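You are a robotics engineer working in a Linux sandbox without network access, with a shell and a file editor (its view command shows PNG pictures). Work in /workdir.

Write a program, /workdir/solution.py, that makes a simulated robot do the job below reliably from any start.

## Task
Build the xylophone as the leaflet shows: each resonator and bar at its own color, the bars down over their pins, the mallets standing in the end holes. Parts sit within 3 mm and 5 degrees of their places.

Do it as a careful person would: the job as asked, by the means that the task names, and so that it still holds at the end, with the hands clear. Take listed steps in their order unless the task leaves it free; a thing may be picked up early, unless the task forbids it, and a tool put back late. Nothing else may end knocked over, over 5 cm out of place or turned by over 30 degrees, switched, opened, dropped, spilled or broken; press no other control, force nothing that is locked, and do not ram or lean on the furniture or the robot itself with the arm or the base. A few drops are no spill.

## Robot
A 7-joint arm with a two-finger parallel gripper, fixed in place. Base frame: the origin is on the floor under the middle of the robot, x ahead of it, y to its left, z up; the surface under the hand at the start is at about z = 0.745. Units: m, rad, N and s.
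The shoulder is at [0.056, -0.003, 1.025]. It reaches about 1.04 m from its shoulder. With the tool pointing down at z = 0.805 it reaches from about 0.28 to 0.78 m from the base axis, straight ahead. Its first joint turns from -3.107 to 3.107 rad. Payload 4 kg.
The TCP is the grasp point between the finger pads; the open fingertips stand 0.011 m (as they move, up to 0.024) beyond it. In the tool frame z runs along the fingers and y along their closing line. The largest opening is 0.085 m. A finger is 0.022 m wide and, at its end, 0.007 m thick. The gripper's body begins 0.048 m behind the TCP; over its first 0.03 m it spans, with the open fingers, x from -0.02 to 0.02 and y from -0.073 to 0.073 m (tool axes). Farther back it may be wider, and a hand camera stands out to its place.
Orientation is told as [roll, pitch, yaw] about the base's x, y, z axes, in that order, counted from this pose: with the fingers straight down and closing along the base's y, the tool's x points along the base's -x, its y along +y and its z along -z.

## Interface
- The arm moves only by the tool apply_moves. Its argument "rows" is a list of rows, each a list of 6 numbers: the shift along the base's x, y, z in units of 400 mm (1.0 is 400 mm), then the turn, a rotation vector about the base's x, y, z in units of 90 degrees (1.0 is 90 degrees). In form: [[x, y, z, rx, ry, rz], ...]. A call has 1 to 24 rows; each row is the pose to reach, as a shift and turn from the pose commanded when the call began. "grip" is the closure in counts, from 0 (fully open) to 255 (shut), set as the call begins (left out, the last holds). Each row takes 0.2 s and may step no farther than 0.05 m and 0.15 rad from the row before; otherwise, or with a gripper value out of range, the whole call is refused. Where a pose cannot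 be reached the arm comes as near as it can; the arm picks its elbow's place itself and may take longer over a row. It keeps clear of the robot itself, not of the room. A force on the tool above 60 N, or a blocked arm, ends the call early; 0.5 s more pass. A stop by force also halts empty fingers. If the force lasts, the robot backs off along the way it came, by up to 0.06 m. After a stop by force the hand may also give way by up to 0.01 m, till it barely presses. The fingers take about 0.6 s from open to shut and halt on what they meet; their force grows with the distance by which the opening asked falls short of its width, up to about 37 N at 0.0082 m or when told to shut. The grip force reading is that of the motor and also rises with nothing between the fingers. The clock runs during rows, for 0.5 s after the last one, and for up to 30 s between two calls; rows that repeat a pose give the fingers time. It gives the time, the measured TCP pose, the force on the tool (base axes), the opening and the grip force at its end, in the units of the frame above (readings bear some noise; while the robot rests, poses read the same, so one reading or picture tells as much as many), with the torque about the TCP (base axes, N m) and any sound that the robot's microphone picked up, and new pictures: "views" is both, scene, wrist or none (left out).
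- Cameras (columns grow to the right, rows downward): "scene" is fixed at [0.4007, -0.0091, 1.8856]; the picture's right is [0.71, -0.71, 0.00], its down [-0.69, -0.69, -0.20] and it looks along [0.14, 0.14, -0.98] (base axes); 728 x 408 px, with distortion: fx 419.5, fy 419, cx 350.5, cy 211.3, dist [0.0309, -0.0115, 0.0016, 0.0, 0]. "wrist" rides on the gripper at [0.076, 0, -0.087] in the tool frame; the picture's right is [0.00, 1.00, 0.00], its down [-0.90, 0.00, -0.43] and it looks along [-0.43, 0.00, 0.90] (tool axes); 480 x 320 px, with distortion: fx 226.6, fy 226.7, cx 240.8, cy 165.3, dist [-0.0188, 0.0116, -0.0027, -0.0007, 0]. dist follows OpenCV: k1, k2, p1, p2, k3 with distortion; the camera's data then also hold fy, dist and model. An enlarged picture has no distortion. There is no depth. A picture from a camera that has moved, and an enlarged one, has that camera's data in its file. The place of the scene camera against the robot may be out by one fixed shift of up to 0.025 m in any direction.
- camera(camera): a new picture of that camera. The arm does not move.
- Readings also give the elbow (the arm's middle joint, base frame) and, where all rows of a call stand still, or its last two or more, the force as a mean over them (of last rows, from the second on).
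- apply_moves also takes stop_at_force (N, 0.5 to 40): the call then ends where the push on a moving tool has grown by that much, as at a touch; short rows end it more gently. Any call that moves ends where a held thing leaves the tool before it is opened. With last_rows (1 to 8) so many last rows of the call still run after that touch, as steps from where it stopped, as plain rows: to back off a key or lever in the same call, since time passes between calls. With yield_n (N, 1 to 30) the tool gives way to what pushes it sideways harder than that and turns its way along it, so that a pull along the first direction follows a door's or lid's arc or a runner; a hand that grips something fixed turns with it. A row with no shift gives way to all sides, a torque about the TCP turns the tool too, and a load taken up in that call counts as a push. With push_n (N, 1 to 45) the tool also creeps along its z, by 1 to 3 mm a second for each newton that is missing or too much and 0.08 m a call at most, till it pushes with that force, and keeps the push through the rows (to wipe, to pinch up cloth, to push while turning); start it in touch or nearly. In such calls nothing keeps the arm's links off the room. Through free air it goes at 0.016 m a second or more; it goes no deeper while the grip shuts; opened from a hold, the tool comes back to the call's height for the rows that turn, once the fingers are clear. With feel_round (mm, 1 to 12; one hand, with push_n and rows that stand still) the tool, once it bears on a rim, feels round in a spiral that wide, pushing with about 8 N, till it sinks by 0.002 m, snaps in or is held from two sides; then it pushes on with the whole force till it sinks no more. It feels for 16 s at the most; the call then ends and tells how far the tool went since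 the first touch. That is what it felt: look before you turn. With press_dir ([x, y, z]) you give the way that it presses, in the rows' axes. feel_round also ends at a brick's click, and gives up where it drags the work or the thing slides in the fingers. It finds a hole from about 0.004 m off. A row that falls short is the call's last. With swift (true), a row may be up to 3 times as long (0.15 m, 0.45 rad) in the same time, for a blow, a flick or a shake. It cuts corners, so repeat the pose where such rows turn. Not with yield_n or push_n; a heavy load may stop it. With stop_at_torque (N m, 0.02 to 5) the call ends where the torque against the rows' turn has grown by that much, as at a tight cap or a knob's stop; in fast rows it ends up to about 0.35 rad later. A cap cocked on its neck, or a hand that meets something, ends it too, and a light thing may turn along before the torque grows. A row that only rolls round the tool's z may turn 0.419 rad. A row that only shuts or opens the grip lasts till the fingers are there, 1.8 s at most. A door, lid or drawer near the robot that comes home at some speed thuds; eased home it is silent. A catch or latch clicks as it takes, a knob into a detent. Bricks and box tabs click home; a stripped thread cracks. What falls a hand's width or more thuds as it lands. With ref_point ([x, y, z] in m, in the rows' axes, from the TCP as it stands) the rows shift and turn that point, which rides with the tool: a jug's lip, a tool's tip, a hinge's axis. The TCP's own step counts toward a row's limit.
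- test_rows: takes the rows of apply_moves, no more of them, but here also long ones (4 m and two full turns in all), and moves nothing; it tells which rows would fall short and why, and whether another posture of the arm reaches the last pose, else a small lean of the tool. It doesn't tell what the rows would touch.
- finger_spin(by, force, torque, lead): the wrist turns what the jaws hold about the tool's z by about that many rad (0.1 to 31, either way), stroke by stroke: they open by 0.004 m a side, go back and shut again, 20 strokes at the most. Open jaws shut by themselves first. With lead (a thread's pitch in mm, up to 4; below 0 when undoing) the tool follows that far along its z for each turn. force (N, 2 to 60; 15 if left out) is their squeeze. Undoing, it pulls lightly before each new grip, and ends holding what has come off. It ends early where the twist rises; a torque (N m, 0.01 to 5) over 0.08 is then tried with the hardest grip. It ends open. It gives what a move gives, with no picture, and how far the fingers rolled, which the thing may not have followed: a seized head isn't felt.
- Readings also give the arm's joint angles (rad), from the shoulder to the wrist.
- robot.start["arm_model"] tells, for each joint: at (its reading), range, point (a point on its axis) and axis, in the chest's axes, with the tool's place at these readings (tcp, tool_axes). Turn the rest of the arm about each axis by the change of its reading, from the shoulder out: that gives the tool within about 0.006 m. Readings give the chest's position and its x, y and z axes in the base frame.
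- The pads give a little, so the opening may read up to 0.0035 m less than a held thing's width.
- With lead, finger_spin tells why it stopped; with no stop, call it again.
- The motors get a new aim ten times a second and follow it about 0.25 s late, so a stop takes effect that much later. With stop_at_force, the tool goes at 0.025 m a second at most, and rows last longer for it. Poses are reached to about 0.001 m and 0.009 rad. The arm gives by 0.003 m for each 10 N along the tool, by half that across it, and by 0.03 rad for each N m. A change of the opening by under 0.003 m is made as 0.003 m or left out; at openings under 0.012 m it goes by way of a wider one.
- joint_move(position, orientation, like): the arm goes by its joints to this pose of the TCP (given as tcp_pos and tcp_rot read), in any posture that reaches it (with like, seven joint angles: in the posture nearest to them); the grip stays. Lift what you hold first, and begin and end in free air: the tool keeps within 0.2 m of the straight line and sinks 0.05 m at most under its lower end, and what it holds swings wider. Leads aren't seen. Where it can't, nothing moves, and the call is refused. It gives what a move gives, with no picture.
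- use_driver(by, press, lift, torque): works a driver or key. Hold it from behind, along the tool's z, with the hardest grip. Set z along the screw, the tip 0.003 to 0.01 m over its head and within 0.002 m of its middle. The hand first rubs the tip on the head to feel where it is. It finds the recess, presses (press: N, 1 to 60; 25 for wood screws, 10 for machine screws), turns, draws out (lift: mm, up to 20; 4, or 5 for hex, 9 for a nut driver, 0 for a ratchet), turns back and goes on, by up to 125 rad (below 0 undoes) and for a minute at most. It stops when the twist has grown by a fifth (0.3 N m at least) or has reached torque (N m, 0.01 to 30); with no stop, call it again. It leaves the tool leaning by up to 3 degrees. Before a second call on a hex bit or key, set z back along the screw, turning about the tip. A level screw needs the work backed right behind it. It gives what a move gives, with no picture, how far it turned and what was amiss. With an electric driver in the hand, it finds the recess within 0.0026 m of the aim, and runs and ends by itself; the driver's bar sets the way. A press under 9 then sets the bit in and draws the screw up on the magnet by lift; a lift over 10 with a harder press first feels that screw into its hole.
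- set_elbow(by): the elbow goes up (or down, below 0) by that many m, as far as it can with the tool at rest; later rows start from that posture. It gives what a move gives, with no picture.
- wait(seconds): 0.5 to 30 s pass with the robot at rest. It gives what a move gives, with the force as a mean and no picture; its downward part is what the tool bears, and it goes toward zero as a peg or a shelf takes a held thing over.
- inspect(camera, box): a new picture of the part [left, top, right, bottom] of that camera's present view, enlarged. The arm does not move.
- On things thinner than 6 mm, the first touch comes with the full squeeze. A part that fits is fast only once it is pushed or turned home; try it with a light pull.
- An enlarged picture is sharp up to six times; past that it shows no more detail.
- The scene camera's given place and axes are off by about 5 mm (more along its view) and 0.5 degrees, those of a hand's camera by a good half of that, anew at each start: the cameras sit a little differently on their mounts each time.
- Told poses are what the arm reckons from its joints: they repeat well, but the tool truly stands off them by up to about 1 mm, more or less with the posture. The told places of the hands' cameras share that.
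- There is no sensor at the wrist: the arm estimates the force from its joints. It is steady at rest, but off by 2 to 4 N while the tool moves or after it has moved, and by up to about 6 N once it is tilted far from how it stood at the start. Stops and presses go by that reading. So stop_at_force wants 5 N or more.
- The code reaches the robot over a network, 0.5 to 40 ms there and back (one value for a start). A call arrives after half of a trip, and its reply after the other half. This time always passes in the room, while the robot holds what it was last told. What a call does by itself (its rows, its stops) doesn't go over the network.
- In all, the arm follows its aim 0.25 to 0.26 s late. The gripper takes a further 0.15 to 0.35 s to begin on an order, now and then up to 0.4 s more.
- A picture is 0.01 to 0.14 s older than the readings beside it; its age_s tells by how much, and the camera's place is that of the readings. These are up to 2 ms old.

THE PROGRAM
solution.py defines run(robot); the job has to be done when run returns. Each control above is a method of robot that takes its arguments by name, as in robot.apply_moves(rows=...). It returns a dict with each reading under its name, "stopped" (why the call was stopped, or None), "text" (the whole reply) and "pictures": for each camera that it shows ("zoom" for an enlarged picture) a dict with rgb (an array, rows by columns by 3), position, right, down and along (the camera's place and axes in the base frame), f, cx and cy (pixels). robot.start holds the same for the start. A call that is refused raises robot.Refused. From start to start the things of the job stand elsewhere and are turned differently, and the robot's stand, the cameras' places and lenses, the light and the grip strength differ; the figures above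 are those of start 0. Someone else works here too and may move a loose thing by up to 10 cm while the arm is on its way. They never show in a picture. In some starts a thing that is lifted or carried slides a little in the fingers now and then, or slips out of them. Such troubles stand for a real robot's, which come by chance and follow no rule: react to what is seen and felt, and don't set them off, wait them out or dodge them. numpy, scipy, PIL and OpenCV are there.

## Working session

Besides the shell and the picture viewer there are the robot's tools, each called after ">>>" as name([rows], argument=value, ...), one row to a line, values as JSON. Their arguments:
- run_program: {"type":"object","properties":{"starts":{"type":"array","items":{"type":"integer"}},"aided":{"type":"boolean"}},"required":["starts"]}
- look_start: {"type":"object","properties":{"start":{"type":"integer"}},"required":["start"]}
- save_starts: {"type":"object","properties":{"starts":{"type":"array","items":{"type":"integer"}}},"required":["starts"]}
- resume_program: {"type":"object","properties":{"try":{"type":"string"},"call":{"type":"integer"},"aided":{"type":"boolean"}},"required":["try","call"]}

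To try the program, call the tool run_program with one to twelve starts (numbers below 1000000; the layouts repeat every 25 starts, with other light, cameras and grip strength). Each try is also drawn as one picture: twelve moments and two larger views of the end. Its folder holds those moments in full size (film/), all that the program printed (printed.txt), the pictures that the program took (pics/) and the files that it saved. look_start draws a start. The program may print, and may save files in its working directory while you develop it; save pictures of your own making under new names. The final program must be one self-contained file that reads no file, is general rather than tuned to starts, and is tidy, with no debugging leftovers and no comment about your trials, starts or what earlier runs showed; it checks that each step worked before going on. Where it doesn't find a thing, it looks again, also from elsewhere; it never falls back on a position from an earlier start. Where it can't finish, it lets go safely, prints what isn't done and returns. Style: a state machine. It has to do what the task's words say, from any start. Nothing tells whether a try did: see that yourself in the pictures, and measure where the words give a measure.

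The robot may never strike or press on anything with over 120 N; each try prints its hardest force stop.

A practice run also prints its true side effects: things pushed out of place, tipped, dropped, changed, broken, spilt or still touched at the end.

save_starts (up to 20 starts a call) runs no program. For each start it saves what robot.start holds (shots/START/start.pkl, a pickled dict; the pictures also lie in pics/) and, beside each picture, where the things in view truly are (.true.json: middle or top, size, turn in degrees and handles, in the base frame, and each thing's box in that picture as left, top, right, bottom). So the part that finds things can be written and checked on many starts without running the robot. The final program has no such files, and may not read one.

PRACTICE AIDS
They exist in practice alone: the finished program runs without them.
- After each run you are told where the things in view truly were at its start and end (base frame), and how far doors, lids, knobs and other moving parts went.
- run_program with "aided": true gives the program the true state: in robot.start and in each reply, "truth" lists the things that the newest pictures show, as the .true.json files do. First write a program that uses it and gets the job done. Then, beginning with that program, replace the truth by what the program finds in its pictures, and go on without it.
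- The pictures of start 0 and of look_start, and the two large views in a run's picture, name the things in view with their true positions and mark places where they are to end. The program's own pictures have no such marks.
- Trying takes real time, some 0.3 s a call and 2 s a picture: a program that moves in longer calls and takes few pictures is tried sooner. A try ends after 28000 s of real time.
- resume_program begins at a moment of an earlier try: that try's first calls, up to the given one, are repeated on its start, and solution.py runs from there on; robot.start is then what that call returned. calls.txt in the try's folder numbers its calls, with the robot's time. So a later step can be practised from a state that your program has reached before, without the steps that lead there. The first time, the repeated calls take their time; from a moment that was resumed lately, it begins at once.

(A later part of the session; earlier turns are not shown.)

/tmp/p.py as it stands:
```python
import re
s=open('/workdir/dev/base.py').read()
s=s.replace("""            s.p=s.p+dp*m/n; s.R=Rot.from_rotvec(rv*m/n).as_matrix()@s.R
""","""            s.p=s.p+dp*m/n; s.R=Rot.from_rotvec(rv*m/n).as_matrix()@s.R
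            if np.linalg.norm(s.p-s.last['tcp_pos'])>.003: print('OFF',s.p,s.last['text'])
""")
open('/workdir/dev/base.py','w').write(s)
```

```bash
cd /workdir/dev && cat src/50_scene.py src/60_plan.py
```

```text
# ================================================================ the scene
TABLE = Box.spanning((-2, -2, 0), (2, 2, TABLE_Z))


class Scene:
    """What is known of the table: the frame, the parts, and what else stands there."""

    def __init__(self):
        self.frame = None
        self.steps = [[Resonator(n) for n in range(4)], [Resonator(n) for n in range(4, 8)],
                      [Rail(), Rail()], [Bar(n) for n in range(4)], [Bar(n) for n in range(4, 8)],
                      [Mallet(), Mallet()]]
        self.parts = [part for step in self.steps for part in step]
        self.trays, self.fixtures = [], []
        self.bare = np.zeros((0, 3))

    @property
    def mounted(self):
        return [part for part in self.parts if part.seat]

    @property
    def loose(self):
        return [part for part in self.parts if not part.seat]

    def set_frame(self, pose):
        self.frame = pose
        for part in self.mounted:
            part.pose = pose @ part.seat

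    def frame_box(self):
        long, wide = FRAME_HALF
        return Box.spanning((-long, -wide, -DECK_HEIGHT), (long, wide, 0)).placed(self.frame)

    def obstacles(self, without=None):
        return [TABLE, self.frame_box(), *self.trays, *self.fixtures,
                *(box for part in self.parts if part.pose and part is not without for box in part.solids())]

    @property
    def bars(self):
        return [part for part in self.mounted if isinstance(part, Bar)]

    def frame_edges(self, kinds):
        """The deck's edges, and the top faces of the mounted parts of some kinds."""
        faces = [part.face.placed(part.seat) for part in self.mounted if isinstance(part, kinds)]
        return Edges.joined([deck_edges(set(range(8)) - {bar.note for bar in self.bars}), *faces])

    def screens(self, without):
        """What may hide a part."""
        solids = [box for part in self.parts if not part.lost and part is not without for box in part.solids()]
        return [self.frame_box().grown(-1.5 * MM), *(box.grown(-0.3 * MM) for box in solids)]

    def fit_frame(self, view, starts, sigma, kinds=Rail):
        edges, eye = self.frame_edges(kinds), starts[0].inv @ view.camera.t
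        for part in self.mounted:
            for box in part.solids(part.seat):
                edges = edges[~box.grown(-0.3 * MM).hides(eye, edges.points)]
        screens = [box for part in self.loose if part.pose and not part.lost for box in part.solids()]
        return best_fit([view], lambda _: edges, starts, sigma, 3 * MM, screens, enough=0.75)

    def confirm(self, views, part):
        """Measures a part anew as far as the views show it; it is lost where they show it gone."""
        found = best_fit(views, part.edges, part.seatings(part.pose), part.leeway(part.pose) / 2, 3 * MM,
                         self.screens(part), enough=0.6)
        if found.count > 40 and found.support < 0.45 or part.seat and found.count > 40 and not part.sits_at_place(self.frame.inv @ found.pose): log("  doubt", part.name, found.support, found.count, part.pose.inv @ found.pose)  #D
        if found.count > 40 and any(view.frames(part.corners(), 5).all() for view in views):
            if found.support < 0.4 or part.seat and not part.sits_at_place(self.frame.inv @ found.pose):
                part.lost, part.seat = True, None
            elif found.support > 0.6 and not part.seat:
                part.pose = part.settled(found.pose, [])

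    def search(self, survey, part):
        """Looks for a lost part in a survey: where it would stand, then where it may have fallen."""
        shape = part.edges(np.array([0.1, 0.1, 0.4])).points
        kin = [other for other in self.parts if not other.lost and other.note == part.note]
        taken = [box.grown(3 * MM) for other in kin for box in other.solids()]
        solid = [TABLE, self.frame_box(), *self.trays, *(box for other in kin for box in other.solids())]

        def merit(found):
            doubts = sum(np.linalg.norm(found.pose.t - place) < 0.01 for place in part.false_places)
            if not part.sits_at_place(self.frame.inv @ found.pose):
                points = found.pose @ shape
                doubts += 20 * np.mean(np.min([box.distance(points) for box in solid], axis=0) < -3.5 * MM)
            return (found.support * part.likeness(survey.views, found.pose) * 0.8 ** doubts
                    * min(found.count / (1.5 * len(shape)), 1))

        def fits(starts):
            return [fit(survey.views, part.edges, start, part.leeway(start), 4 * MM, [self.frame_box().grown(-2 * MM)])
                    for start in starts]

        def likely(guesses):
            return [start for guess in guesses if part.likeness(survey.views, guess) > 0.2
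                    for start in part.variants(guess)]

        found = fits(likely(part.guesses(survey)) + [part.pose] * bool(part.pose))
        if (part.pose or part.vain_searches) and max(map(merit, found), default=0) < 0.65:
            found += fits(likely(part.fallen(survey) + part.fallen(survey.with_only(taken))))
        best = max(found, key=merit, default=None)
        if best and best.support < 0.6:
            best = max([best, *fits(part.vicinity(best.pose))], key=merit)
        log("  search", part.name, best and (round(best.support, 2), best.count, round(merit(best), 2), best.pose))  #D
        part.vain_searches += 1
        if best and merit(best) > max(0.5 - 0.07 * part.vain_searches, 0.15):
            part.pose, part.lost, part.vain_searches = part.settled(best.pose, survey.views), False, 0
            survey.pass_over([box.grown(3 * MM) for box in part.solids()])

    def revise(self, survey):
        """Sees whether the loose parts are still where they were, and searches for the others."""
        for part in self.loose:
            if not part.lost:
                self.confirm(survey.views, part)
        survey.pass_over([box.grown(3 * MM) for part in self.parts if not part.lost for box in part.solids()])
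        for kind, part in product((Bar, Rail, Mallet, Resonator), self.parts):
            if part.lost and isinstance(part, kind):
                self.search(survey, part)

    def take_in(self, views):
        """Finds the fixtures and all loose parts in views of the whole table."""
        survey = Survey(views, self.frame @ Pose((0, 0.02, 0)), (0.62, 0.40), [self.frame_box()])
        self.read_table(survey)
        self.revise(survey)
        for part in self.loose:
            if isinstance(part, Mallet) and not part.lost and part.pose.tilt < 10 * DEG:
                self.fixtures.append(Box(Pose(part.pose @ part.tip, self.frame.R), np.array([0.03, 0.02, 0.033])))

    def read_table(self, survey):
        """Finds the trays, the leaflet and the bare table by their colours."""
        def leaflet(x, y):
            foot = np.abs(x) < LEAFLET_HALF
            return contrast(foot & (np.abs(y - 0.01) < 0.01), foot & (np.abs(y + 0.012) < 0.012))

        def tray(x, y):
            return np.maximum(np.abs(x) - TRAY_HALF[0], np.abs(y) - TRAY_HALF[1])

        clues = [(lambda view: view.grey(0.17, 0.55), lambda x, y: contrast(tray(x, y) < 0)),
                 (lambda view: view.wooden,
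                  lambda x, y: contrast(np.abs(tray(x, y) - 0.008) < 0.006, np.abs(tray(x, y) + 0.008) < 0.006))]
        lining = oblong(0 * EZ, TRAY_HALF, (30, 20))
        trays = [fit(survey.views, lambda eye: lining, pose, leeway(5, 0, 0, 2), 4 * MM).pose
                 for pose in survey.search(clues, TRAY_Z, 0.22, np.arange(0, 180, 2) * DEG, apart=0.2)]
        self.trays = [Box(pose.shifted(-TRAY_HEIGHT * EZ), np.r_[np.add(TRAY_HALF, 3 * MM), TRAY_HEIGHT])
                      for pose in trays]
        self.fixtures = []
        behind = Survey(survey.views, self.frame @ Pose((0, 0.26, 0)), (0.62, 0.17))
        for foot in behind.search([(lambda view: view.grey(0.5, 1.03), leaflet)], TABLE_Z, 0.22,
                                  np.arange(-50, 51, 2) * DEG, count=1):
            sheet = Box.spanning((-LEAFLET_HALF - 0.02, 0, -0.02), (LEAFLET_HALF + 0.02, 0.1, LEAFLET_HEIGHT))
            self.fixtures.append(sheet.placed(foot @ Pose(R=turn(EX, -LEAFLET_LEAN))))
        bare = np.uint8(survey.plan(lambda view: view.wooden, TABLE_Z) > 0.45)
        room = cv2.distanceTransform(bare, cv2.DIST_L2, 5) * survey.STEP
        self.bare = np.dstack([survey.grid[..., :2], room])[::5, ::5].reshape(-1, 3)


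# ================================================================ planning
@dataclass
class Transfer:
    """A way to take a part (as turned by `spin`) and set it down at `goal`; `seat` is that goal
    in the frame's axes, or None where the part is only set down to be gripped anew."""
    grip: Grip
    spin: Pose
    goal: Pose
    seat: Pose
    cost: float


def backed_off(tool, distance):
    """The pose raised within the plane of the finger pads."""
    closing = tool.R[:, 1]
    return tool.shifted(distance * unit(EZ - closing[2] * closing))


def effort(tool, grip, opening, rise, obstacles):
    """What it costs to come down to a pose with open fingers; infinite where that can't be done."""
    path = [backed_off(tool, share * rise) for share in (0, 0.5, 1)]
    if not (in_reach(path[0]) and in_reach(path[2])):
        return np.inf
    points, margins = hand_points(round(opening / MM))
    points = points + (tip_depth(grip.width) - tip_depth(opening)) * EZ
    pads = np.abs(points[:, 1]) < opening / 2 + 0.0075
    cost = (wrist_angles(tool)[1] / (100 * DEG)) ** 2
    for pose, wanted in zip(path, (0.003, 0.006, 0.006)):
        room = clearance(pose @ points, obstacles, margins, enough=0.015)
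        if room < 0.8 * MM and (room < -3 * MM or clearance(pose @ points[pads], obstacles) < 1 * MM or clearance(
                pose @ points, [box for box in obstacles if not box.light], margins) < 0.8 * MM):
            return np.inf
        cost += max(wanted - room, 0) / (2 * MM)
    return cost


def mistrust(part, tool):
    """The added cost of a grip that is like one that has failed."""
    return 5 * sum(np.linalg.norm(failed.t - tool.t) < 0.008 and np.abs(failed.R - tool.R).max() < 0.35
                   for failed in part.failed_grips)


def best_transfer(part, pose, goals, obstacles, mounting, useful=lambda goal: True):
    """The cheapest transfer to a useful one of the goals, each given as (cost, pose, seat)."""
    best = None
    least = min((cost for cost, _, _ in goals), default=np.inf)
    for grip in sorted(part.grips(), key=lambda grip: grip.cost):
        if best and grip.cost + least >= best.cost:
            break
        if mounting and not grip.exact:
            continue
        takes = [(effort(tool, grip, grip.opening, HOVER, obstacles) + mistrust(part, tool), spin) for spin in part.spins
                 for tool in [pose @ spin @ grip.pose] if gripping(tool)]
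        take, spin = min(takes, key=lambda entry: entry[0], default=(np.inf, None))
        rise = HOVER / 2 + (part.entry if mounting else 0)
        for cost, goal, seat in sorted(goals, key=lambda entry: entry[0]):
            cost += grip.cost + take
            if cost >= (best.cost if best else np.inf):
                break
            if gripping(grip.putting(goal)):
                cost += effort(grip.putting(goal), grip, grip.release, rise, obstacles)
                if cost < (best.cost if best else np.inf) and useful(goal):
                    best = Transfer(grip, spin, goal, seat, cost)
    return best


def gripping(tool):
    """Whether the fingers point downward and close across a roughly level line."""
    return tool.R[2, 2] < -0.3 and abs(tool.R[2, 1]) < 0.6


def stopovers(scene, part, rest):
    """Goals on the bare table, best in front of the frame, for a part to lie in one of its rests."""
    spots = scene.bare[scene.bare[:, 2] > 0.045]
    wish = scene.frame @ np.array([0, -0.18, 0])
    costs = np.linalg.norm(spots[:, :2] - wish[:2], axis=1) / 0.05 + np.maximum(0.08 - spots[:, 2], 0) / 0.02
    others = scene.obstacles(part)[1:]
    bare, chosen = cKDTree(scene.bare[:, :2]), []
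    for index in np.argsort(costs):
        if len(chosen) < 16 and all(np.linalg.norm(spots[index, :2] - spots[other, :2]) > 0.07 for other in chosen):
            chosen.append(index)
    goals = []
    for index, spin in product(chosen, ALL_ROUND[::2]):
        goal = flat([*spots[index, :2], TABLE_Z], scene.frame.yaw) @ spin @ rest
        body = np.concatenate([box.surface(0.02) for box in part.solids(goal)])
        if scene.bare[bare.query(body[:, :2])[1], 2].min() > 0.015 and clearance(body, others) > 0.02:
            goals.append((costs[index], goal, None))
    return goals


def plan_transfer(scene, part, pose=None, foresight=True):
    """The next transfer toward the part's seat: straight there, or by way of the table."""
    @lru_cache(None)
    def leads_on(goal):
        return not foresight or plan_transfer(scene, part, part.settled(goal, []), False) is not None

    pose, obstacles = pose or part.pose, scene.obstacles(part)
    seats = [(0.0, scene.frame @ seat, seat) for seat in part.seats(scene.mounted)]
    transfer = best_transfer(part, pose, seats, obstacles, True)
    for rest in part.rests[:part.disorder(pose) + foresight]:
        transfer = transfer or best_transfer(part, pose, stopovers(scene, part, rest), obstacles, False, leads_on)
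    return transfer


def plan_shelving(scene, part, grip):
    """The best goal on the table for a part that is held by this grip, or None."""
    obstacles = scene.obstacles(part)[1:]
    for rest in part.rests:
        options = [(cost + effort(grip.putting(goal), grip, grip.release, HOVER, obstacles), goal)
                   for cost, spot, _ in stopovers(scene, part, rest) for spin in part.spins
                   for goal in [spot @ spin] if gripping(grip.putting(goal))]
        cost, goal = min(options, key=lambda option: option[0], default=(np.inf, None))
        if cost < np.inf:
            return goal
    return None


def plan_path(start, target, points, margins, obstacles):
    """Rows to the target by the lowest way over the obstacles."""
    best, most = None, -np.inf
    for rise in np.arange(0, 0.34, 0.03):
        z = min(start.t[2], target.t[2]) + rise
        up, over = (within_reach(pose.shifted((z - pose.t[2]) * EZ)) if z > pose.t[2] else pose
                    for pose in (start, target))
        across = [within_reach(pose) for pose in between(up, over)[:-1]] + [over]
        descent = between(over, target) if over is not target else []
        room = np.inf
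        for pose in across + descent:
            aside = min(np.linalg.norm((pose.t - end.t)[:2]) + 0.2 * np.linalg.norm(rotvec(pose.R @ end.R.T))
                        for end in (start, target))
            room = min(room, clearance(pose @ points, obstacles, margins) - min(0.002 + aside / 2, 0.02))
        if room > most + 1 * MM:
            best, most = [up] * (up is not start) + across + descent, room
        if room > 0:
            break
    log("  path", len(best), "room", most / MM, "top", max(p.t[2] for p in best)) if most < 0 else None  #D
    return chain(start, *((pose, 0.045) for pose in best), twist=0.14)
```

```bash
cd /workdir/dev && cat src/10_base.py src/20_arm.py
```

```text
"""Builds the xylophone as its leaflet shows: resonators, pin rails, bars, mallets.

Every part is found in the hand camera's pictures by fitting a model of its edges. It is
looked at again just before it is gripped, measured in the fingers, lowered onto its place
under a force limit and checked there.
"""
from dataclasses import dataclass
from enum import Enum, auto
from functools import cached_property, lru_cache
from itertools import product

import cv2
import numpy as np
from scipy.ndimage import gaussian_filter1d
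from scipy.optimize import least_squares
from scipy.spatial import cKDTree
from scipy.spatial.transform import Rotation

MM = 1e-3
DEG = np.pi / 180
EX, EY, EZ = np.eye(3)

# ---------------------------------------------------------------- the kit (m)
# The frame's axes lie in the middle of its deck: x from red to pink, y to the back, z up.
TABLE_Z = 0.745
TRAY_HALF, TRAY_HEIGHT = (0.165, 0.105), 0.010
DECK_HEIGHT = 0.085
DECK_Z = TABLE_Z + DECK_HEIGHT
DECK_HALF = (0.162, 0.056)
FRAME_HALF = (0.195, 0.066)
NOTE_X = (np.arange(8) - 3.5) * 0.040
MARK_HALF, MARK_Y = (0.0127, 0.0046), 0.0245
DOWEL_X, DOWEL_HEIGHT, RAIL_Y = 0.159, 0.012, 0.0425
END_HOLE_X, END_HOLE_RADIUS = 0.180, 0.0045
LEAFLET_HALF, LEAFLET_HEIGHT, LEAFLET_LEAN = 0.205, 0.34, 28 * DEG

COLOURS = ("red", "orange", "yellow", "green", "teal", "blue", "purple", "pink")
# The letters C to B, a character to a millimetre.
LETTERS = """
..+####+.. .++++++... ..++++++.. .+######+. ..+###+... ..######.. +######+..
.+######+. .#######+. .+######+. .+######+. .+######.. .+######+. +#######+.
.########. .########. .+######+. .+######+. .########. .+######+. +########.
+###++###+ .###++###. .+###+++.. .+###++++. +###++###. .+######+. +###++###.
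+###..###+ .###..###. .+###..... .+###..... +###..###. .+######+. +###.+###+
+###..###+ .###..###. .+###..... .+###..... +###..###. .+##++##+. +###.+###.
+###..###+ .###..###. .+###..... .+######+. +###...... .###++###. +###+####.
+###..+++. .###..###. .+####++.. .+######+. +###..+++. .###++###. +#######+.
+###...... .###..###. .+######.. .+######+. +###.+###. .###++###. +#######+.
+###...... .###..###. .+######.. .+###+++.. +###.+###. .###++###. +###+####.
+###..###+ .###..###. .+###+.... .+###..... +###..###. .###++###. +###..###+
+###..###+ .###..###. .+###..... .+###..... +###..###. +###++###+ +###..###+
+###..###+ .###..###. .+###..... .+###..... +###..###. +########+ +###..###+
+###++###+ .###..###. .+###..... .+###..... +###.+###. +########+ +###.+###+
.########+ .###++###. .+###+++.. .+###..... +###+####. +########+ +###+####.
.########. .#######+. .+######+. .+###..... .########. +###..###+ +########.
.+######+. .#######.. .+######+. .+###..... .+#######. +###..###+ +#######+.
..++##++.. .++++++... ..+++++++. .+###..... ..+###+++. +###..###+ +#####++..
"""
PAINT = np.array([(200, 48, 45), (250, 125, 42), (235, 185, 50), (70, 125, 52),
                  (45, 135, 122), (52, 72, 138), (112, 55, 128), (245, 130, 152)])
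DECK_WOOD, TABLE_WOOD = (205, 130, 68), (200, 148, 103)
# hue and its spread (degrees), saturations between which it fades in and out, least brightness
PAINT_RANGE = ((1, 8, (0.42, 0.65, 2, 3), 0.10), (20, 8, (0.60, 0.80, 2, 3), 0.15),
               (44, 10, (0.45, 0.68, 2, 3), 0.12), (105, 35, (0.18, 0.33, 2, 3), 0.06),
               (180, 22, (0.20, 0.35, 2, 3), 0.06), (226, 18, (0.20, 0.35, 2, 3), 0.06),
               (288, 28, (0.22, 0.38, 2, 3), 0.06), (345, 16, (0.15, 0.30, 0.53, 0.68), 0.22))

# ---------------------------------------------------------------- the robot (m)
SHOULDER = np.array([0.058, 0.0, 1.025])
UPPER_ARM, FOREARM, WRIST_TO_TCP = 0.421, 0.314, 0.310
REACH, BEND = (0.27, 0.722), (12 * DEG, 114 * DEG)
HOVER = 0.05


# ================================================================ geometry
def turn(axis, angle=1.0):
    return cv2.Rodrigues(np.asarray(axis, float) * angle)[0]


def rotvec(R):
    return Rotation.from_matrix(R).as_rotvec()


def unit(v):
    return v / np.maximum(np.linalg.norm(v, axis=-1, keepdims=True), 1e-12)


def wrap(angle):
    return (angle + np.pi) % (2 * np.pi) - np.pi


def bearing(v):
    return np.arctan2(v[1], v[0])


def level(angle):
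    return np.array([np.cos(angle), np.sin(angle), 0.0])


def swing(a, b):
    """The least rotation that takes direction a to direction b."""
    axis = np.cross(a, b)
    return turn(unit(axis), np.arctan2(np.linalg.norm(axis), np.dot(a, b)))


class Pose:
    """A rigid transform; `pose @ other` chains poses or maps rows of points."""

    def __init__(self, t=(0, 0, 0), R=np.eye(3)):
        self.t, self.R = np.array(t, float), np.array(R, float)

    def __matmul__(self, other):
        if isinstance(other, Pose):
            return Pose(self.R @ other.t + self.t, self.R @ other.R)
        return np.asarray(other) @ self.R.T + self.t

    @property
    def inv(self):
        return Pose(-self.t @ self.R, self.R.T)

    @property
    def yaw(self):
        return bearing(self.R[:, 0])

    @property
    def tilt(self):
        return np.arccos(np.clip(self.R[2, 2], -1, 1))

    def shifted(self, by):
        return Pose(self.t + by, self.R)

    def nudged(self, step, axes=None):
        """Shifted by step[:3] and turned by step[3:], both in the given axes or its own."""
        axes = self.R if axes is None else axes
        return Pose(self.t + axes @ step[:3], turn(axes @ step[3:]) @ self.R)


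def ramp(value, start, end):
    return np.clip((value - start) / (end - start), 0, 1)


def flat(position, yaw=0.0):
    return Pose(position, turn(EZ, yaw))


def down(heading, lean=(0, 0, 0)):
    """Tool axes: fingers down, the camera's side toward `heading`, then turned by `lean`."""
    return turn(lean) @ turn(EZ, heading) @ np.diag([1.0, -1.0, -1.0])


def wrist_of(tool):
    return tool.t - WRIST_TO_TCP * tool.R[:, 2]


def wrist_angles(tool):
    """How far the wrist bends and twists for this pose, with the elbow up."""
    arm = wrist_of(tool) - SHOULDER
    span = np.linalg.norm(arm)
    corner = np.arccos(np.clip((span ** 2 + FOREARM ** 2 - UPPER_ARM ** 2) / (2 * span * FOREARM), -1, 1))
    slope = np.arcsin(arm[2] / span) - corner
    x, y, z = (np.cos(slope) * level(bearing(arm)) + np.sin(slope) * EZ) @ tool.R
    return np.arccos(np.clip(z, -1, 1)), np.arctan2(y, x)


def heading_and_lean(pose):
    """Undoes `down`; the heading is counted the way round that the wrist can take."""
    tip = swing(-EZ, pose.R[:, 2])
    near = bearing(wrist_of(pose) - SHOULDER) + wrist_angles(pose)[1]
    return near + wrap(bearing(tip.T @ pose.R[:, 0]) - near), rotvec(tip)


def in_reach(tool):
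    bend, twist = wrist_angles(tool)
    return (REACH[0] < np.linalg.norm(wrist_of(tool) - SHOULDER) < REACH[1]
            and BEND[0] < bend < BEND[1] and abs(twist) < 160 * DEG)


def within_reach(tool):
    """The pose, drawn toward the shoulder or pushed from it as far as the arm needs."""
    arm = wrist_of(tool) - SHOULDER
    near, far = (np.sqrt(max(r * r - arm[2] ** 2, 0.05)) for r in REACH)
    span = np.hypot(*arm[:2])
    shift = np.clip(span, near + 0.01, far - 0.005) - span
    poses = [tool.shifted(level(bearing(arm)) * (shift - nearer)) for nearer in np.arange(0, 0.1, 0.01)]
    return next((pose for pose in poses if wrist_angles(pose)[0] < BEND[1]), poses[0])


def between(a, b, step=0.04, twist=0.13):
    """Poses from a (left out) to b, close enough together to be rows."""
    (head_a, lean_a), (head_b, lean_b) = heading_and_lean(a), heading_and_lean(b)
    angle = abs(head_b - head_a) + np.linalg.norm(lean_b - lean_a)
    count = int(np.ceil(max(np.linalg.norm(b.t - a.t) / step, angle / twist, 1)))
    return [Pose(a.t + s * (b.t - a.t),
                 down(head_a + s * (head_b - head_a), lean_a + s * (lean_b - lean_a)))
            for s in np.arange(1, count + 1) / count]


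def chain(start, *legs, twist=0.13):
    """Rows from the start along (target, step) legs."""
    poses = [start]
    for target, step in legs:
        poses += between(poses[-1], target, step, twist)
    return poses[1:]


@dataclass
class Box:
    """A `light` box slides aside when the sloping back of a finger meets it."""
    pose: Pose
    half: np.ndarray
    light: bool = False

    @staticmethod
    def spanning(low, high):
        low, high = np.array(low), np.array(high)
        return Box(Pose((low + high) / 2), np.abs(high - low) / 2)

    def distance(self, points):
        out = np.abs(self.pose.inv @ points) - self.half
        return np.linalg.norm(np.maximum(out, 0), axis=-1) + np.minimum(out.max(axis=-1), 0)

    def hides(self, eye, points):
        start = self.pose.inv @ eye
        ray = self.pose.inv @ points - start + 1e-12
        ends = np.stack([(-self.half - start) / ray, (self.half - start) / ray])
        enter, leave = ends.min(axis=0).max(axis=-1), ends.max(axis=0).min(axis=-1)
        return (enter < leave) & (enter < 1) & (leave > 0)

    def placed(self, pose):
        return Box(pose @ self.pose, self.half, self.light)

    def grown(self, by):
        return Box(self.pose, self.half + by)

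    def corners(self):
        return self.pose @ (self.half * np.array(list(product((-1, 1), repeat=3))))

    @cached_property
    def bounds(self):
        extent = np.abs(self.pose.R) @ self.half
        return self.pose.t - extent, self.pose.t + extent

    def surface(self, spacing):
        ticks = [np.linspace(-h, h, int(2 * h / spacing) + 2) for h in self.half]
        points = np.stack(np.meshgrid(*ticks), axis=-1).reshape(-1, 3)
        return self.pose @ points[np.any(np.abs(points) > self.half - 1e-9, axis=1)]


def clearance(points, boxes, margins=0.0, enough=0.03):
    """The least distance of the points from the boxes, less the points' margins."""
    margins = np.broadcast_to(margins, len(points))
    low, high = points.min(axis=0) - enough, points.max(axis=0) + enough
    least = enough
    for box in boxes:
        if np.all(box.bounds[0] < high) and np.all(box.bounds[1] > low):
            near = points[:, 2] < box.bounds[1][2] + enough
            least = (box.distance(points[near]) - margins[near]).min(initial=least)
    return least


# ================================================================ the hand's shape
def tip_depth(gap):
    """How far the fingertips stand beyond the TCP."""
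    return np.interp(gap, [0.015, 0.025, 0.031, 0.041, 0.052, 0.070, 0.085],
                     [0.024, 0.0237, 0.023, 0.022, 0.0204, 0.016, 0.0105])


def finger_boxes(gap):
    tip, inner = tip_depth(gap), gap / 2
    shapes = [(0.011, inner, inner + 0.0072, tip - 0.038, tip),
              (0.008, inner + 0.007, inner + 0.0112, tip - 0.045, tip - 0.0045),
              (0.008, inner + 0.011, inner + 0.0135, tip - 0.045, tip - 0.007),
              (0.015, inner + 0.001, inner + 0.028, tip - 0.060, tip - 0.037),
              (0.020, inner + 0.002, 0.057 + gap / 5, -0.085, tip - 0.052)]
    return [Box.spanning((-x, side * y0, z0), (x, side * y1, z1))
            for x, y0, y1, z0, z1 in shapes for side in (-1, 1)]


BODY_BOXES = [Box.spanning((-0.020, -0.040, -0.075), (0.020, 0.040, -0.048)),
              Box.spanning((-0.038, -0.043, -0.150), (0.038, 0.043, -0.075)),
              Box.spanning((-0.046, -0.046, -0.350), (0.046, 0.046, -0.150)),
              Box.spanning((0.040, -0.024, -0.125), (0.104, 0.024, -0.074)),
              Box.spanning((0.046, -0.046, -0.205), (0.100, 0.046, -0.160))]


@lru_cache
def hand_points(millimetres):
    """Points on the hand at an opening, and the room that each wants around it."""
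    boxes = finger_boxes(millimetres * MM) + BODY_BOXES
    spacing = [0.006] * 6 + [0.012] * 4 + [0.02] * 5
    margin = [0.0] * 6 + [0.003] * 4 + [0.008] * 5
    points = [box.surface(step) for box, step in zip(boxes, spacing)]
    return np.concatenate(points), np.repeat(margin, [len(p) for p in points])


# ================================================================ the arm
class Setback(Exception):
    """A step did not work out."""


class Arm:
    """Moves the tool, works the fingers and takes pictures."""

    def __init__(self, robot):
        self.robot = robot
        self.reading = robot.start
        self.aim = self.tool
        lens = robot.start["pictures"]["wrist"]
        self.lens = lens["f"], np.array([lens["cx"], lens["cy"]]), np.array(lens["rgb"].shape[1::-1])
        axes = Rotation.from_matrix(np.array(robot.start["arm_model"]["tool_axes"]).T).as_matrix()
        self.told_mount = Pose(self.tool.t, axes).inv @ told_camera(lens)
        self.mount = self.told_mount

    @property
    def tool(self):
        turned = Rotation.from_euler("xyz", self.reading["tcp_rot"]).as_matrix()
        return Pose(self.reading["tcp_pos"], turned @ down(np.pi))

    @property
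    def gap(self):
        return self.reading["finger_gap"]

    def unfold(self, ahead):
        """Takes the posture with the elbow up and the wrist in the middle of its range."""
        self.follow(between(self.aim, self.aim.shifted(EZ * max(1.15 - self.aim.t[2], 0))))
        self.aim = Pose(SHOULDER * EX + 0.40 * level(ahead) + 1.12 * EZ, down(ahead))
        self.reading = self.robot.joint_move(position=self.aim.t.tolist(),
                                             orientation=[0, 0, float(wrap(ahead - np.pi))],
                                             like=[float(ahead), 0.2, 0, 1.4, 0, 1.5, 0])

    def straighten(self, unfolding=True):
        """Brings the elbow back to the top where it has wandered off to the side."""
        first, _, third, *_ = self.reading["joint angles"]
        ahead = bearing(wrist_of(self.aim) - SHOULDER)
        if unfolding and (abs(first - ahead) > 1.6 or abs(third) > 1.5):
            log("  stop: unfolding", self.reading["joint angles"])  #D
            self.unfold(ahead)
        elif abs(third) > 0.5:
            self.reading = self.robot.set_elbow(by=0.15)
            log("  elbow", third, np.array(self.reading["joint angles"]), (self.tool.t - self.aim.t) / MM)  #D

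    def follow(self, poses, gap=None, force=None):
        """Runs through the poses; False where a force or a joint's end stopped it."""
        options = {} if force is None else {"stop_at_force": force}
        if gap is not None:
            options["grip"] = int(np.clip(round((0.0852 - gap) / 0.000334), 0, 255))
        while poses:
            start = self.aim
            count = next((i for i, pose in enumerate(poses[:24])
                          if np.linalg.norm(rotvec(pose.R @ start.R.T)) > 2.8), 24)
            batch, poses = poses[:count], poses[count:]
            rows = [[*(pose.t - start.t) / 0.4, *rotvec(pose.R @ start.R.T) / (np.pi / 2)]
                    for pose in batch]
            self.reading = self.robot.apply_moves(rows=np.array(rows).tolist(), **options)
            self.aim, tool = batch[-1], self.tool
            if self.reading["stopped"] or "out of reach" in self.reading["text"]: log("  stop", self.reading["stopped"] or " ".join(l for l in self.reading["text"].split("\n") if "out of reach" in l), self.reading["contact_force"], (tool.t - self.aim.t) / MM, "" if self.reading["stopped"] else self.reading["text"].split("joint angles:")[1].split("\n")[0])  #D
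            error = tool.t - self.aim.t
            twisted = np.linalg.norm(rotvec(tool.R @ self.aim.R.T)) > 0.03
            if self.reading["stopped"] or "out of reach" in self.reading["text"]:
                way = unit(self.aim.t - start.t)
                on_line = start.t + way * np.dot(tool.t - start.t, way)
                self.aim = Pose(on_line if np.linalg.norm(on_line - tool.t) < 2 * MM else tool.t,
                                tool.R if twisted else self.aim.R)
                return False
            if force is None:
                gain = 1.0 if np.linalg.norm(error) > 2 * MM else 0.2
                twist = rotvec(tool.R @ self.aim.R.T) * (1.0 if twisted else 0.1)
                self.aim = Pose(self.aim.t + gain * error, turn(twist) @ self.aim.R)
        return True

    def run(self, poses, gap=None, settle=2):
        if not self.follow(poses + poses[-1:] * settle, gap):
            raise Setback("the arm was stopped on its way")

    def move(self, *targets, gap=None, settle=2):
        self.run(chain(self.aim, *((target, 0.04) for target in targets)), gap, settle)

    def creep(self, *legs, force=7.0):
        """Goes slowly along (target, step) legs; False where it touched something on the way."""
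        return self.follow(chain(self.aim, *legs, twist=0.03), force=force)

    def grip(self, gap):
        self.follow([self.aim] * 4, gap)
        return self.gap

    def pixels_of(self, points, tool=None):
        f, centre, _ = self.lens
        local = ((tool or self.tool) @ self.mount).inv @ np.atleast_2d(points)
        return f * local[:, :2] / np.maximum(local[:, 2:], 1e-3) + centre

    def look(self, points=None, zoom=6.0):
        """A picture from the hand, enlarged as far as it still shows the points."""
        size = self.lens[2]
        low, high = np.zeros(2), size
        if points is not None:
            pixels = np.clip(self.pixels_of(points), 0, size)
            low, high = pixels.min(axis=0), pixels.max(axis=0)
        extent = size * min(max(((high - low + 8) / size).max(), 1 / zoom), 1.0)
        return self.look_through(np.clip((low + high - extent) / 2, 0, size - extent), extent)

    def look_through(self, corner, extent):
        box = [int(round(v)) for v in (*corner, *(np.add(corner, extent)))]
        picture = self.robot.inspect(camera="wrist", box=box)["pictures"]["zoom"]
        tool = Pose(self.tool.t, told_camera(picture).R @ self.told_mount.R.T)
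        PICS.append((tool @ self.mount, tool, self.gap))  #D
        return View(picture, tool @ self.mount, tool, self.gap)

    def look_ahead(self):
        """The largest picture that the fingers stay out of."""
        size = self.lens[2]
        return self.look_through((size[0] / 6, 0), size / 1.5)

    def look_from_above(self):
        rows, columns = self.robot.start["pictures"]["scene"]["rgb"].shape[:2]
        picture = self.robot.inspect(camera="scene", box=[0, 0, columns, rows])["pictures"]["zoom"]
        PICS.append((told_camera(picture), None, 0))  #D
        return View(picture, told_camera(picture))

    def vantage(self, point, heading, distance, lean=0.0, aside=0.0):
        """A tool pose with the point in the middle of `look_ahead`, or off it by an angle to the
        side, leaning as the reach needs."""
        outward = np.cross(level(bearing(point - SHOULDER)), EZ)
        for extra in np.arange(0, 40, 5) * DEG:
            R = turn(outward, extra) @ down(heading, np.cross(level(heading), EZ) * lean)
            sight = R @ turn(EY, -11 * DEG) @ turn(EX, aside) @ EZ
            tool = Pose(point - distance * sight - R @ self.mount.t, R)
            if np.linalg.norm(wrist_of(tool) - SHOULDER) < REACH[1]:
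                break
        return within_reach(tool)
```

```bash
cd /workdir/dev && grep -n -A12 '#65 ' ../runs/033_start147/log.txt | head -40; cat p.py v.py; cat lib.py
```

```text
61:142 #65 CHOOSE orange resonator
62:142 #65 LOCATE yellow resonator
63-  aside 0.84 74 <-0.4 -0.2 1.0 y-0.0 t0.2>
64-SETBACK yellow resonator the part is not where it was
65-146 #67 RECOVER yellow resonator
66-149 #70 REVIEW yellow resonator
67-  frame 0.99 198 <0.6 -0.2 -0.2 y0.0 t0.0>
68-  frame 0.99 200 <0.1 0.2 -0.0 y0.0 t0.0>
69-155 #74 SEARCH yellow resonator
70-  search yellow resonator 0.88 190 0.69 <594.5 -414.0 818.9 y-0.0 t1.1>
71-164 #80 CHOOSE yellow resonator
72-164 #80 LOCATE yellow resonator
73-  aside 0.80 74 <-0.1 -0.0 0.5 y-0.0 t0.2>
74-SETBACK yellow resonator the part is not where it was
from lib import *
R=Run(sys.argv[1]); idx=[int(i)%len(R.pics) for i in sys.argv[2:]] or range(len(R.pics))
ims=[cv2.putText(cv2.resize(R.view(i).rgb,(480,320)),str(i),(5,18),0,.6,(255,255,255),2) for i in idx]
show(tile(ims,min(len(ims),2 if len(ims)==4 else 3)))
from lib import *
R=Run(sys.argv[1]); ims=[]
for k in map(int,sys.argv[2:]):
    p,V,a,b,sup=R.rec(k); im=showfit(V[-1],p,b); cv2.putText(im,'%d %s %.2f'%(k,p.name,sup),(5,18),0,.6,(255,255,255),2); ims.append(im)
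im=tile(ims,min(len(ims),2 if len(ims)<5 else 3))
show(im if im.shape[1]<1600 else cv2.resize(im,None,fx=.72,fy=.72,interpolation=cv2.INTER_AREA))
import pickle,glob,sys,time,os
import numpy as np,cv2
SRC=sorted(glob.glob('/workdir/dev/src/[0-9]*.py'))
for _f in SRC: exec(compile(open(_f).read(),_f,'exec'))
np.set_printoptions(precision=2,suppress=True,linewidth=150)
def mkview(v):
    return View(v,Pose(*v['cam']),Pose(*v['tool']),v.get('gap',.085))
def survey(s,run='010'):
    d=pickle.load(open(f'/workdir/runs/{run if s else "009"}_start{s}/survey.pkl','rb'))
    return [mkview(v) for v in d['views']],Pose(*d['F']),d['truth']
SETS=[0,2,3,7,12,13,17,18,20,1,6,16,21]
def show(im,f='a'): cv2.imwrite(f'/workdir/pics/{f}.png',np.ascontiguousarray(im[:,:,::-1]))
def tile(ims,n):
    ims=list(ims)
    while len(ims)%n: ims.append(ims[0]*0)
    return np.vstack([np.hstack(ims[i:i+n]) for i in range(0,len(ims),n)])
def overlay(view,pts,k=2,col=(0,255,0),im=None):
    if im is None: im=cv2.resize(view.rgb,None,fx=k,fy=k,interpolation=cv2.INTER_CUBIC)
    for p in view.project(np.atleast_2d(pts)):
        if np.all(np.abs(p)<3000): cv2.circle(im,tuple(np.round(((p+.5)*k-.5)*16).astype(int)),14,col,-1,cv2.LINE_AA,4)
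    return im
import json
def rundir(r): return glob.glob(f'/workdir/runs/{r}*')[0] if '_' not in r else f'/workdir/runs/{r}'
class Run:
    def __init__(s,r):
        s.dir=rundir(r); d=pickle.load(open(s.dir+'/dev.pkl','rb')); s.pics,s.recs=d['pics'],d['recs']
        s.files=sorted(glob.glob(s.dir+'/pics/*_zoom.png'),key=lambda f:int(os.path.basename(f).split('_')[0]))[-len(s.pics):]
    def view(s,i):
        f=s.files[i]; P=json.load(open(f[:-4]+'.json')); P['rgb']=cv2.imread(f)[:,:,::-1].copy()
        cam,tool,gap=s.pics[i]
        return View(P,Pose(*cam),Pose(*tool) if tool else None,gap)
    def rec(s,k):
        name,tag,n,nv,a,b,sup=s.recs[k]
        return partnamed(name),[s.view(i) for i in range(n-nv,n)],Pose(*a),Pose(*b),sup
def partnamed(name): return [p for p in Scene().parts if p.name==name][0]
def showfit(view,part,pose,k=1.5):
    e=part.edges(pose.inv@view.camera.t).placed(pose); e=e[view.sees(e.points)]
    im=cv2.resize(view.rgb,None,fx=k,fy=k,interpolation=cv2.INTER_CUBIC)
    if len(e.points):
        w=max(1e-3/view.pixel_size(pose.t),2); at,n,st=find_edges(view,e,w); miss=((view.project(e.points)-at)*n).sum(1)
        good=(st>.5)&(np.abs(miss)<w/2)
        if good.any(): overlay(view,e.points[good],k,(0,255,0),im)
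        if (~good).any(): overlay(view,e.points[~good],k,(0,200,255),im)
    return im
def resid(view,part,pose):
    """mean outward offset (mm) of each run of edge points"""
    E=part.edges(pose.inv@view.camera.t); e=E.placed(pose); ok=view.sees(e.points); e=e[ok];E=E[ok]
    ps=view.pixel_size(pose.t); w=max(1.5e-3/ps,2); at,n,st=find_edges(view,e,w)
    out=((at-view.project(e.points))*n).sum(1)*(view.camera.inv@e.points)[:,2]/view.f*1e3
    return E,out,st
def tri(*obs):
    A=np.zeros((3,3));b=np.zeros(3)
    for v,p in obs:
        d=unit(v.camera.R@np.r_[(np.array(p)-v.centre)/v.f,1]); M=np.eye(3)-np.outer(d,d); A+=M; b+=M@v.camera.t
    return np.linalg.solve(A,b)
def snap(r,call=None):
    S=pickle.load(open(rundir(r)+'/dev.pkl','rb'))['snaps']; d=S[call or max(k for k in S if k!='start')]
    s=Scene(); thaw_scene(s,d); return s
def ortho(view,pose,half,step=.1e-3):
    g=grid_on(pose,half,step)[::-1]; return view.read(view.project(g),view.rgb)
LOGF=open(os.devnull,'w') if os.environ.get('Q') else None
def views_after(r,call,n):
    R=Run(r); C=[int(l.split()[0]) for l in open(R.dir+'/calls.txt') if 'inspect' in l][-len(R.pics):]
    return [R.view(i) for i,c in enumerate(C) if c>call][:n] if n<0 else [R.view(i) for i in [i for i,c in enumerate(C) if c>call][:n]]
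def redo_search(r,call):
    s=snap(r,call); part=next(p for p in s.parts if p.lost and p.pose); V=views_after(r,call,3)
    t=time.time(); s.revise(Survey(V,Pose(np.r_[part.pose.t[:2],TABLE_Z+.04]),(.3,.3),[s.frame_box()])); print(r,call,'took %.1f'%(time.time()-t))
    return s,part,V
def why(s,part,n=8):
    obst=s.obstacles(part); names=['table','frame']+['tray']*len(s.trays)+['fix']*len(s.fixtures)+[p.name for p in s.parts if p.pose and p is not part for b in p.solids()]
    out=[]
    for i,g in enumerate(part.grips()):
        for sp in part.spins:
            t=part.pose@sp@g.pose
            if not gripping(t): continue
            pts,m=hand_points(round(g.opening/MM)); pts=pts+(tip_depth(g.width)-tip_depth(g.opening))*EZ
            c=[min(clearance(backed_off(t,h)@pts,[b],m) for h in (0,.025,.05)) for b in obst]; j=int(np.argmin(c))
            out.append((round(c[j]/MM,1),names[j],'reach',in_reach(t),in_reach(backed_off(t,HOVER)),'grip',i,'cost %.1f'%g.cost,'lean %.0f'%(180-t.tilt/DEG),'tw %.0f'%(wrist_angles(t)[1]/DEG)))
    for o in sorted(out,key=lambda o:-o[0]+100*(not(o[3] and o[4])))[:n]: print('  ',*o)
```

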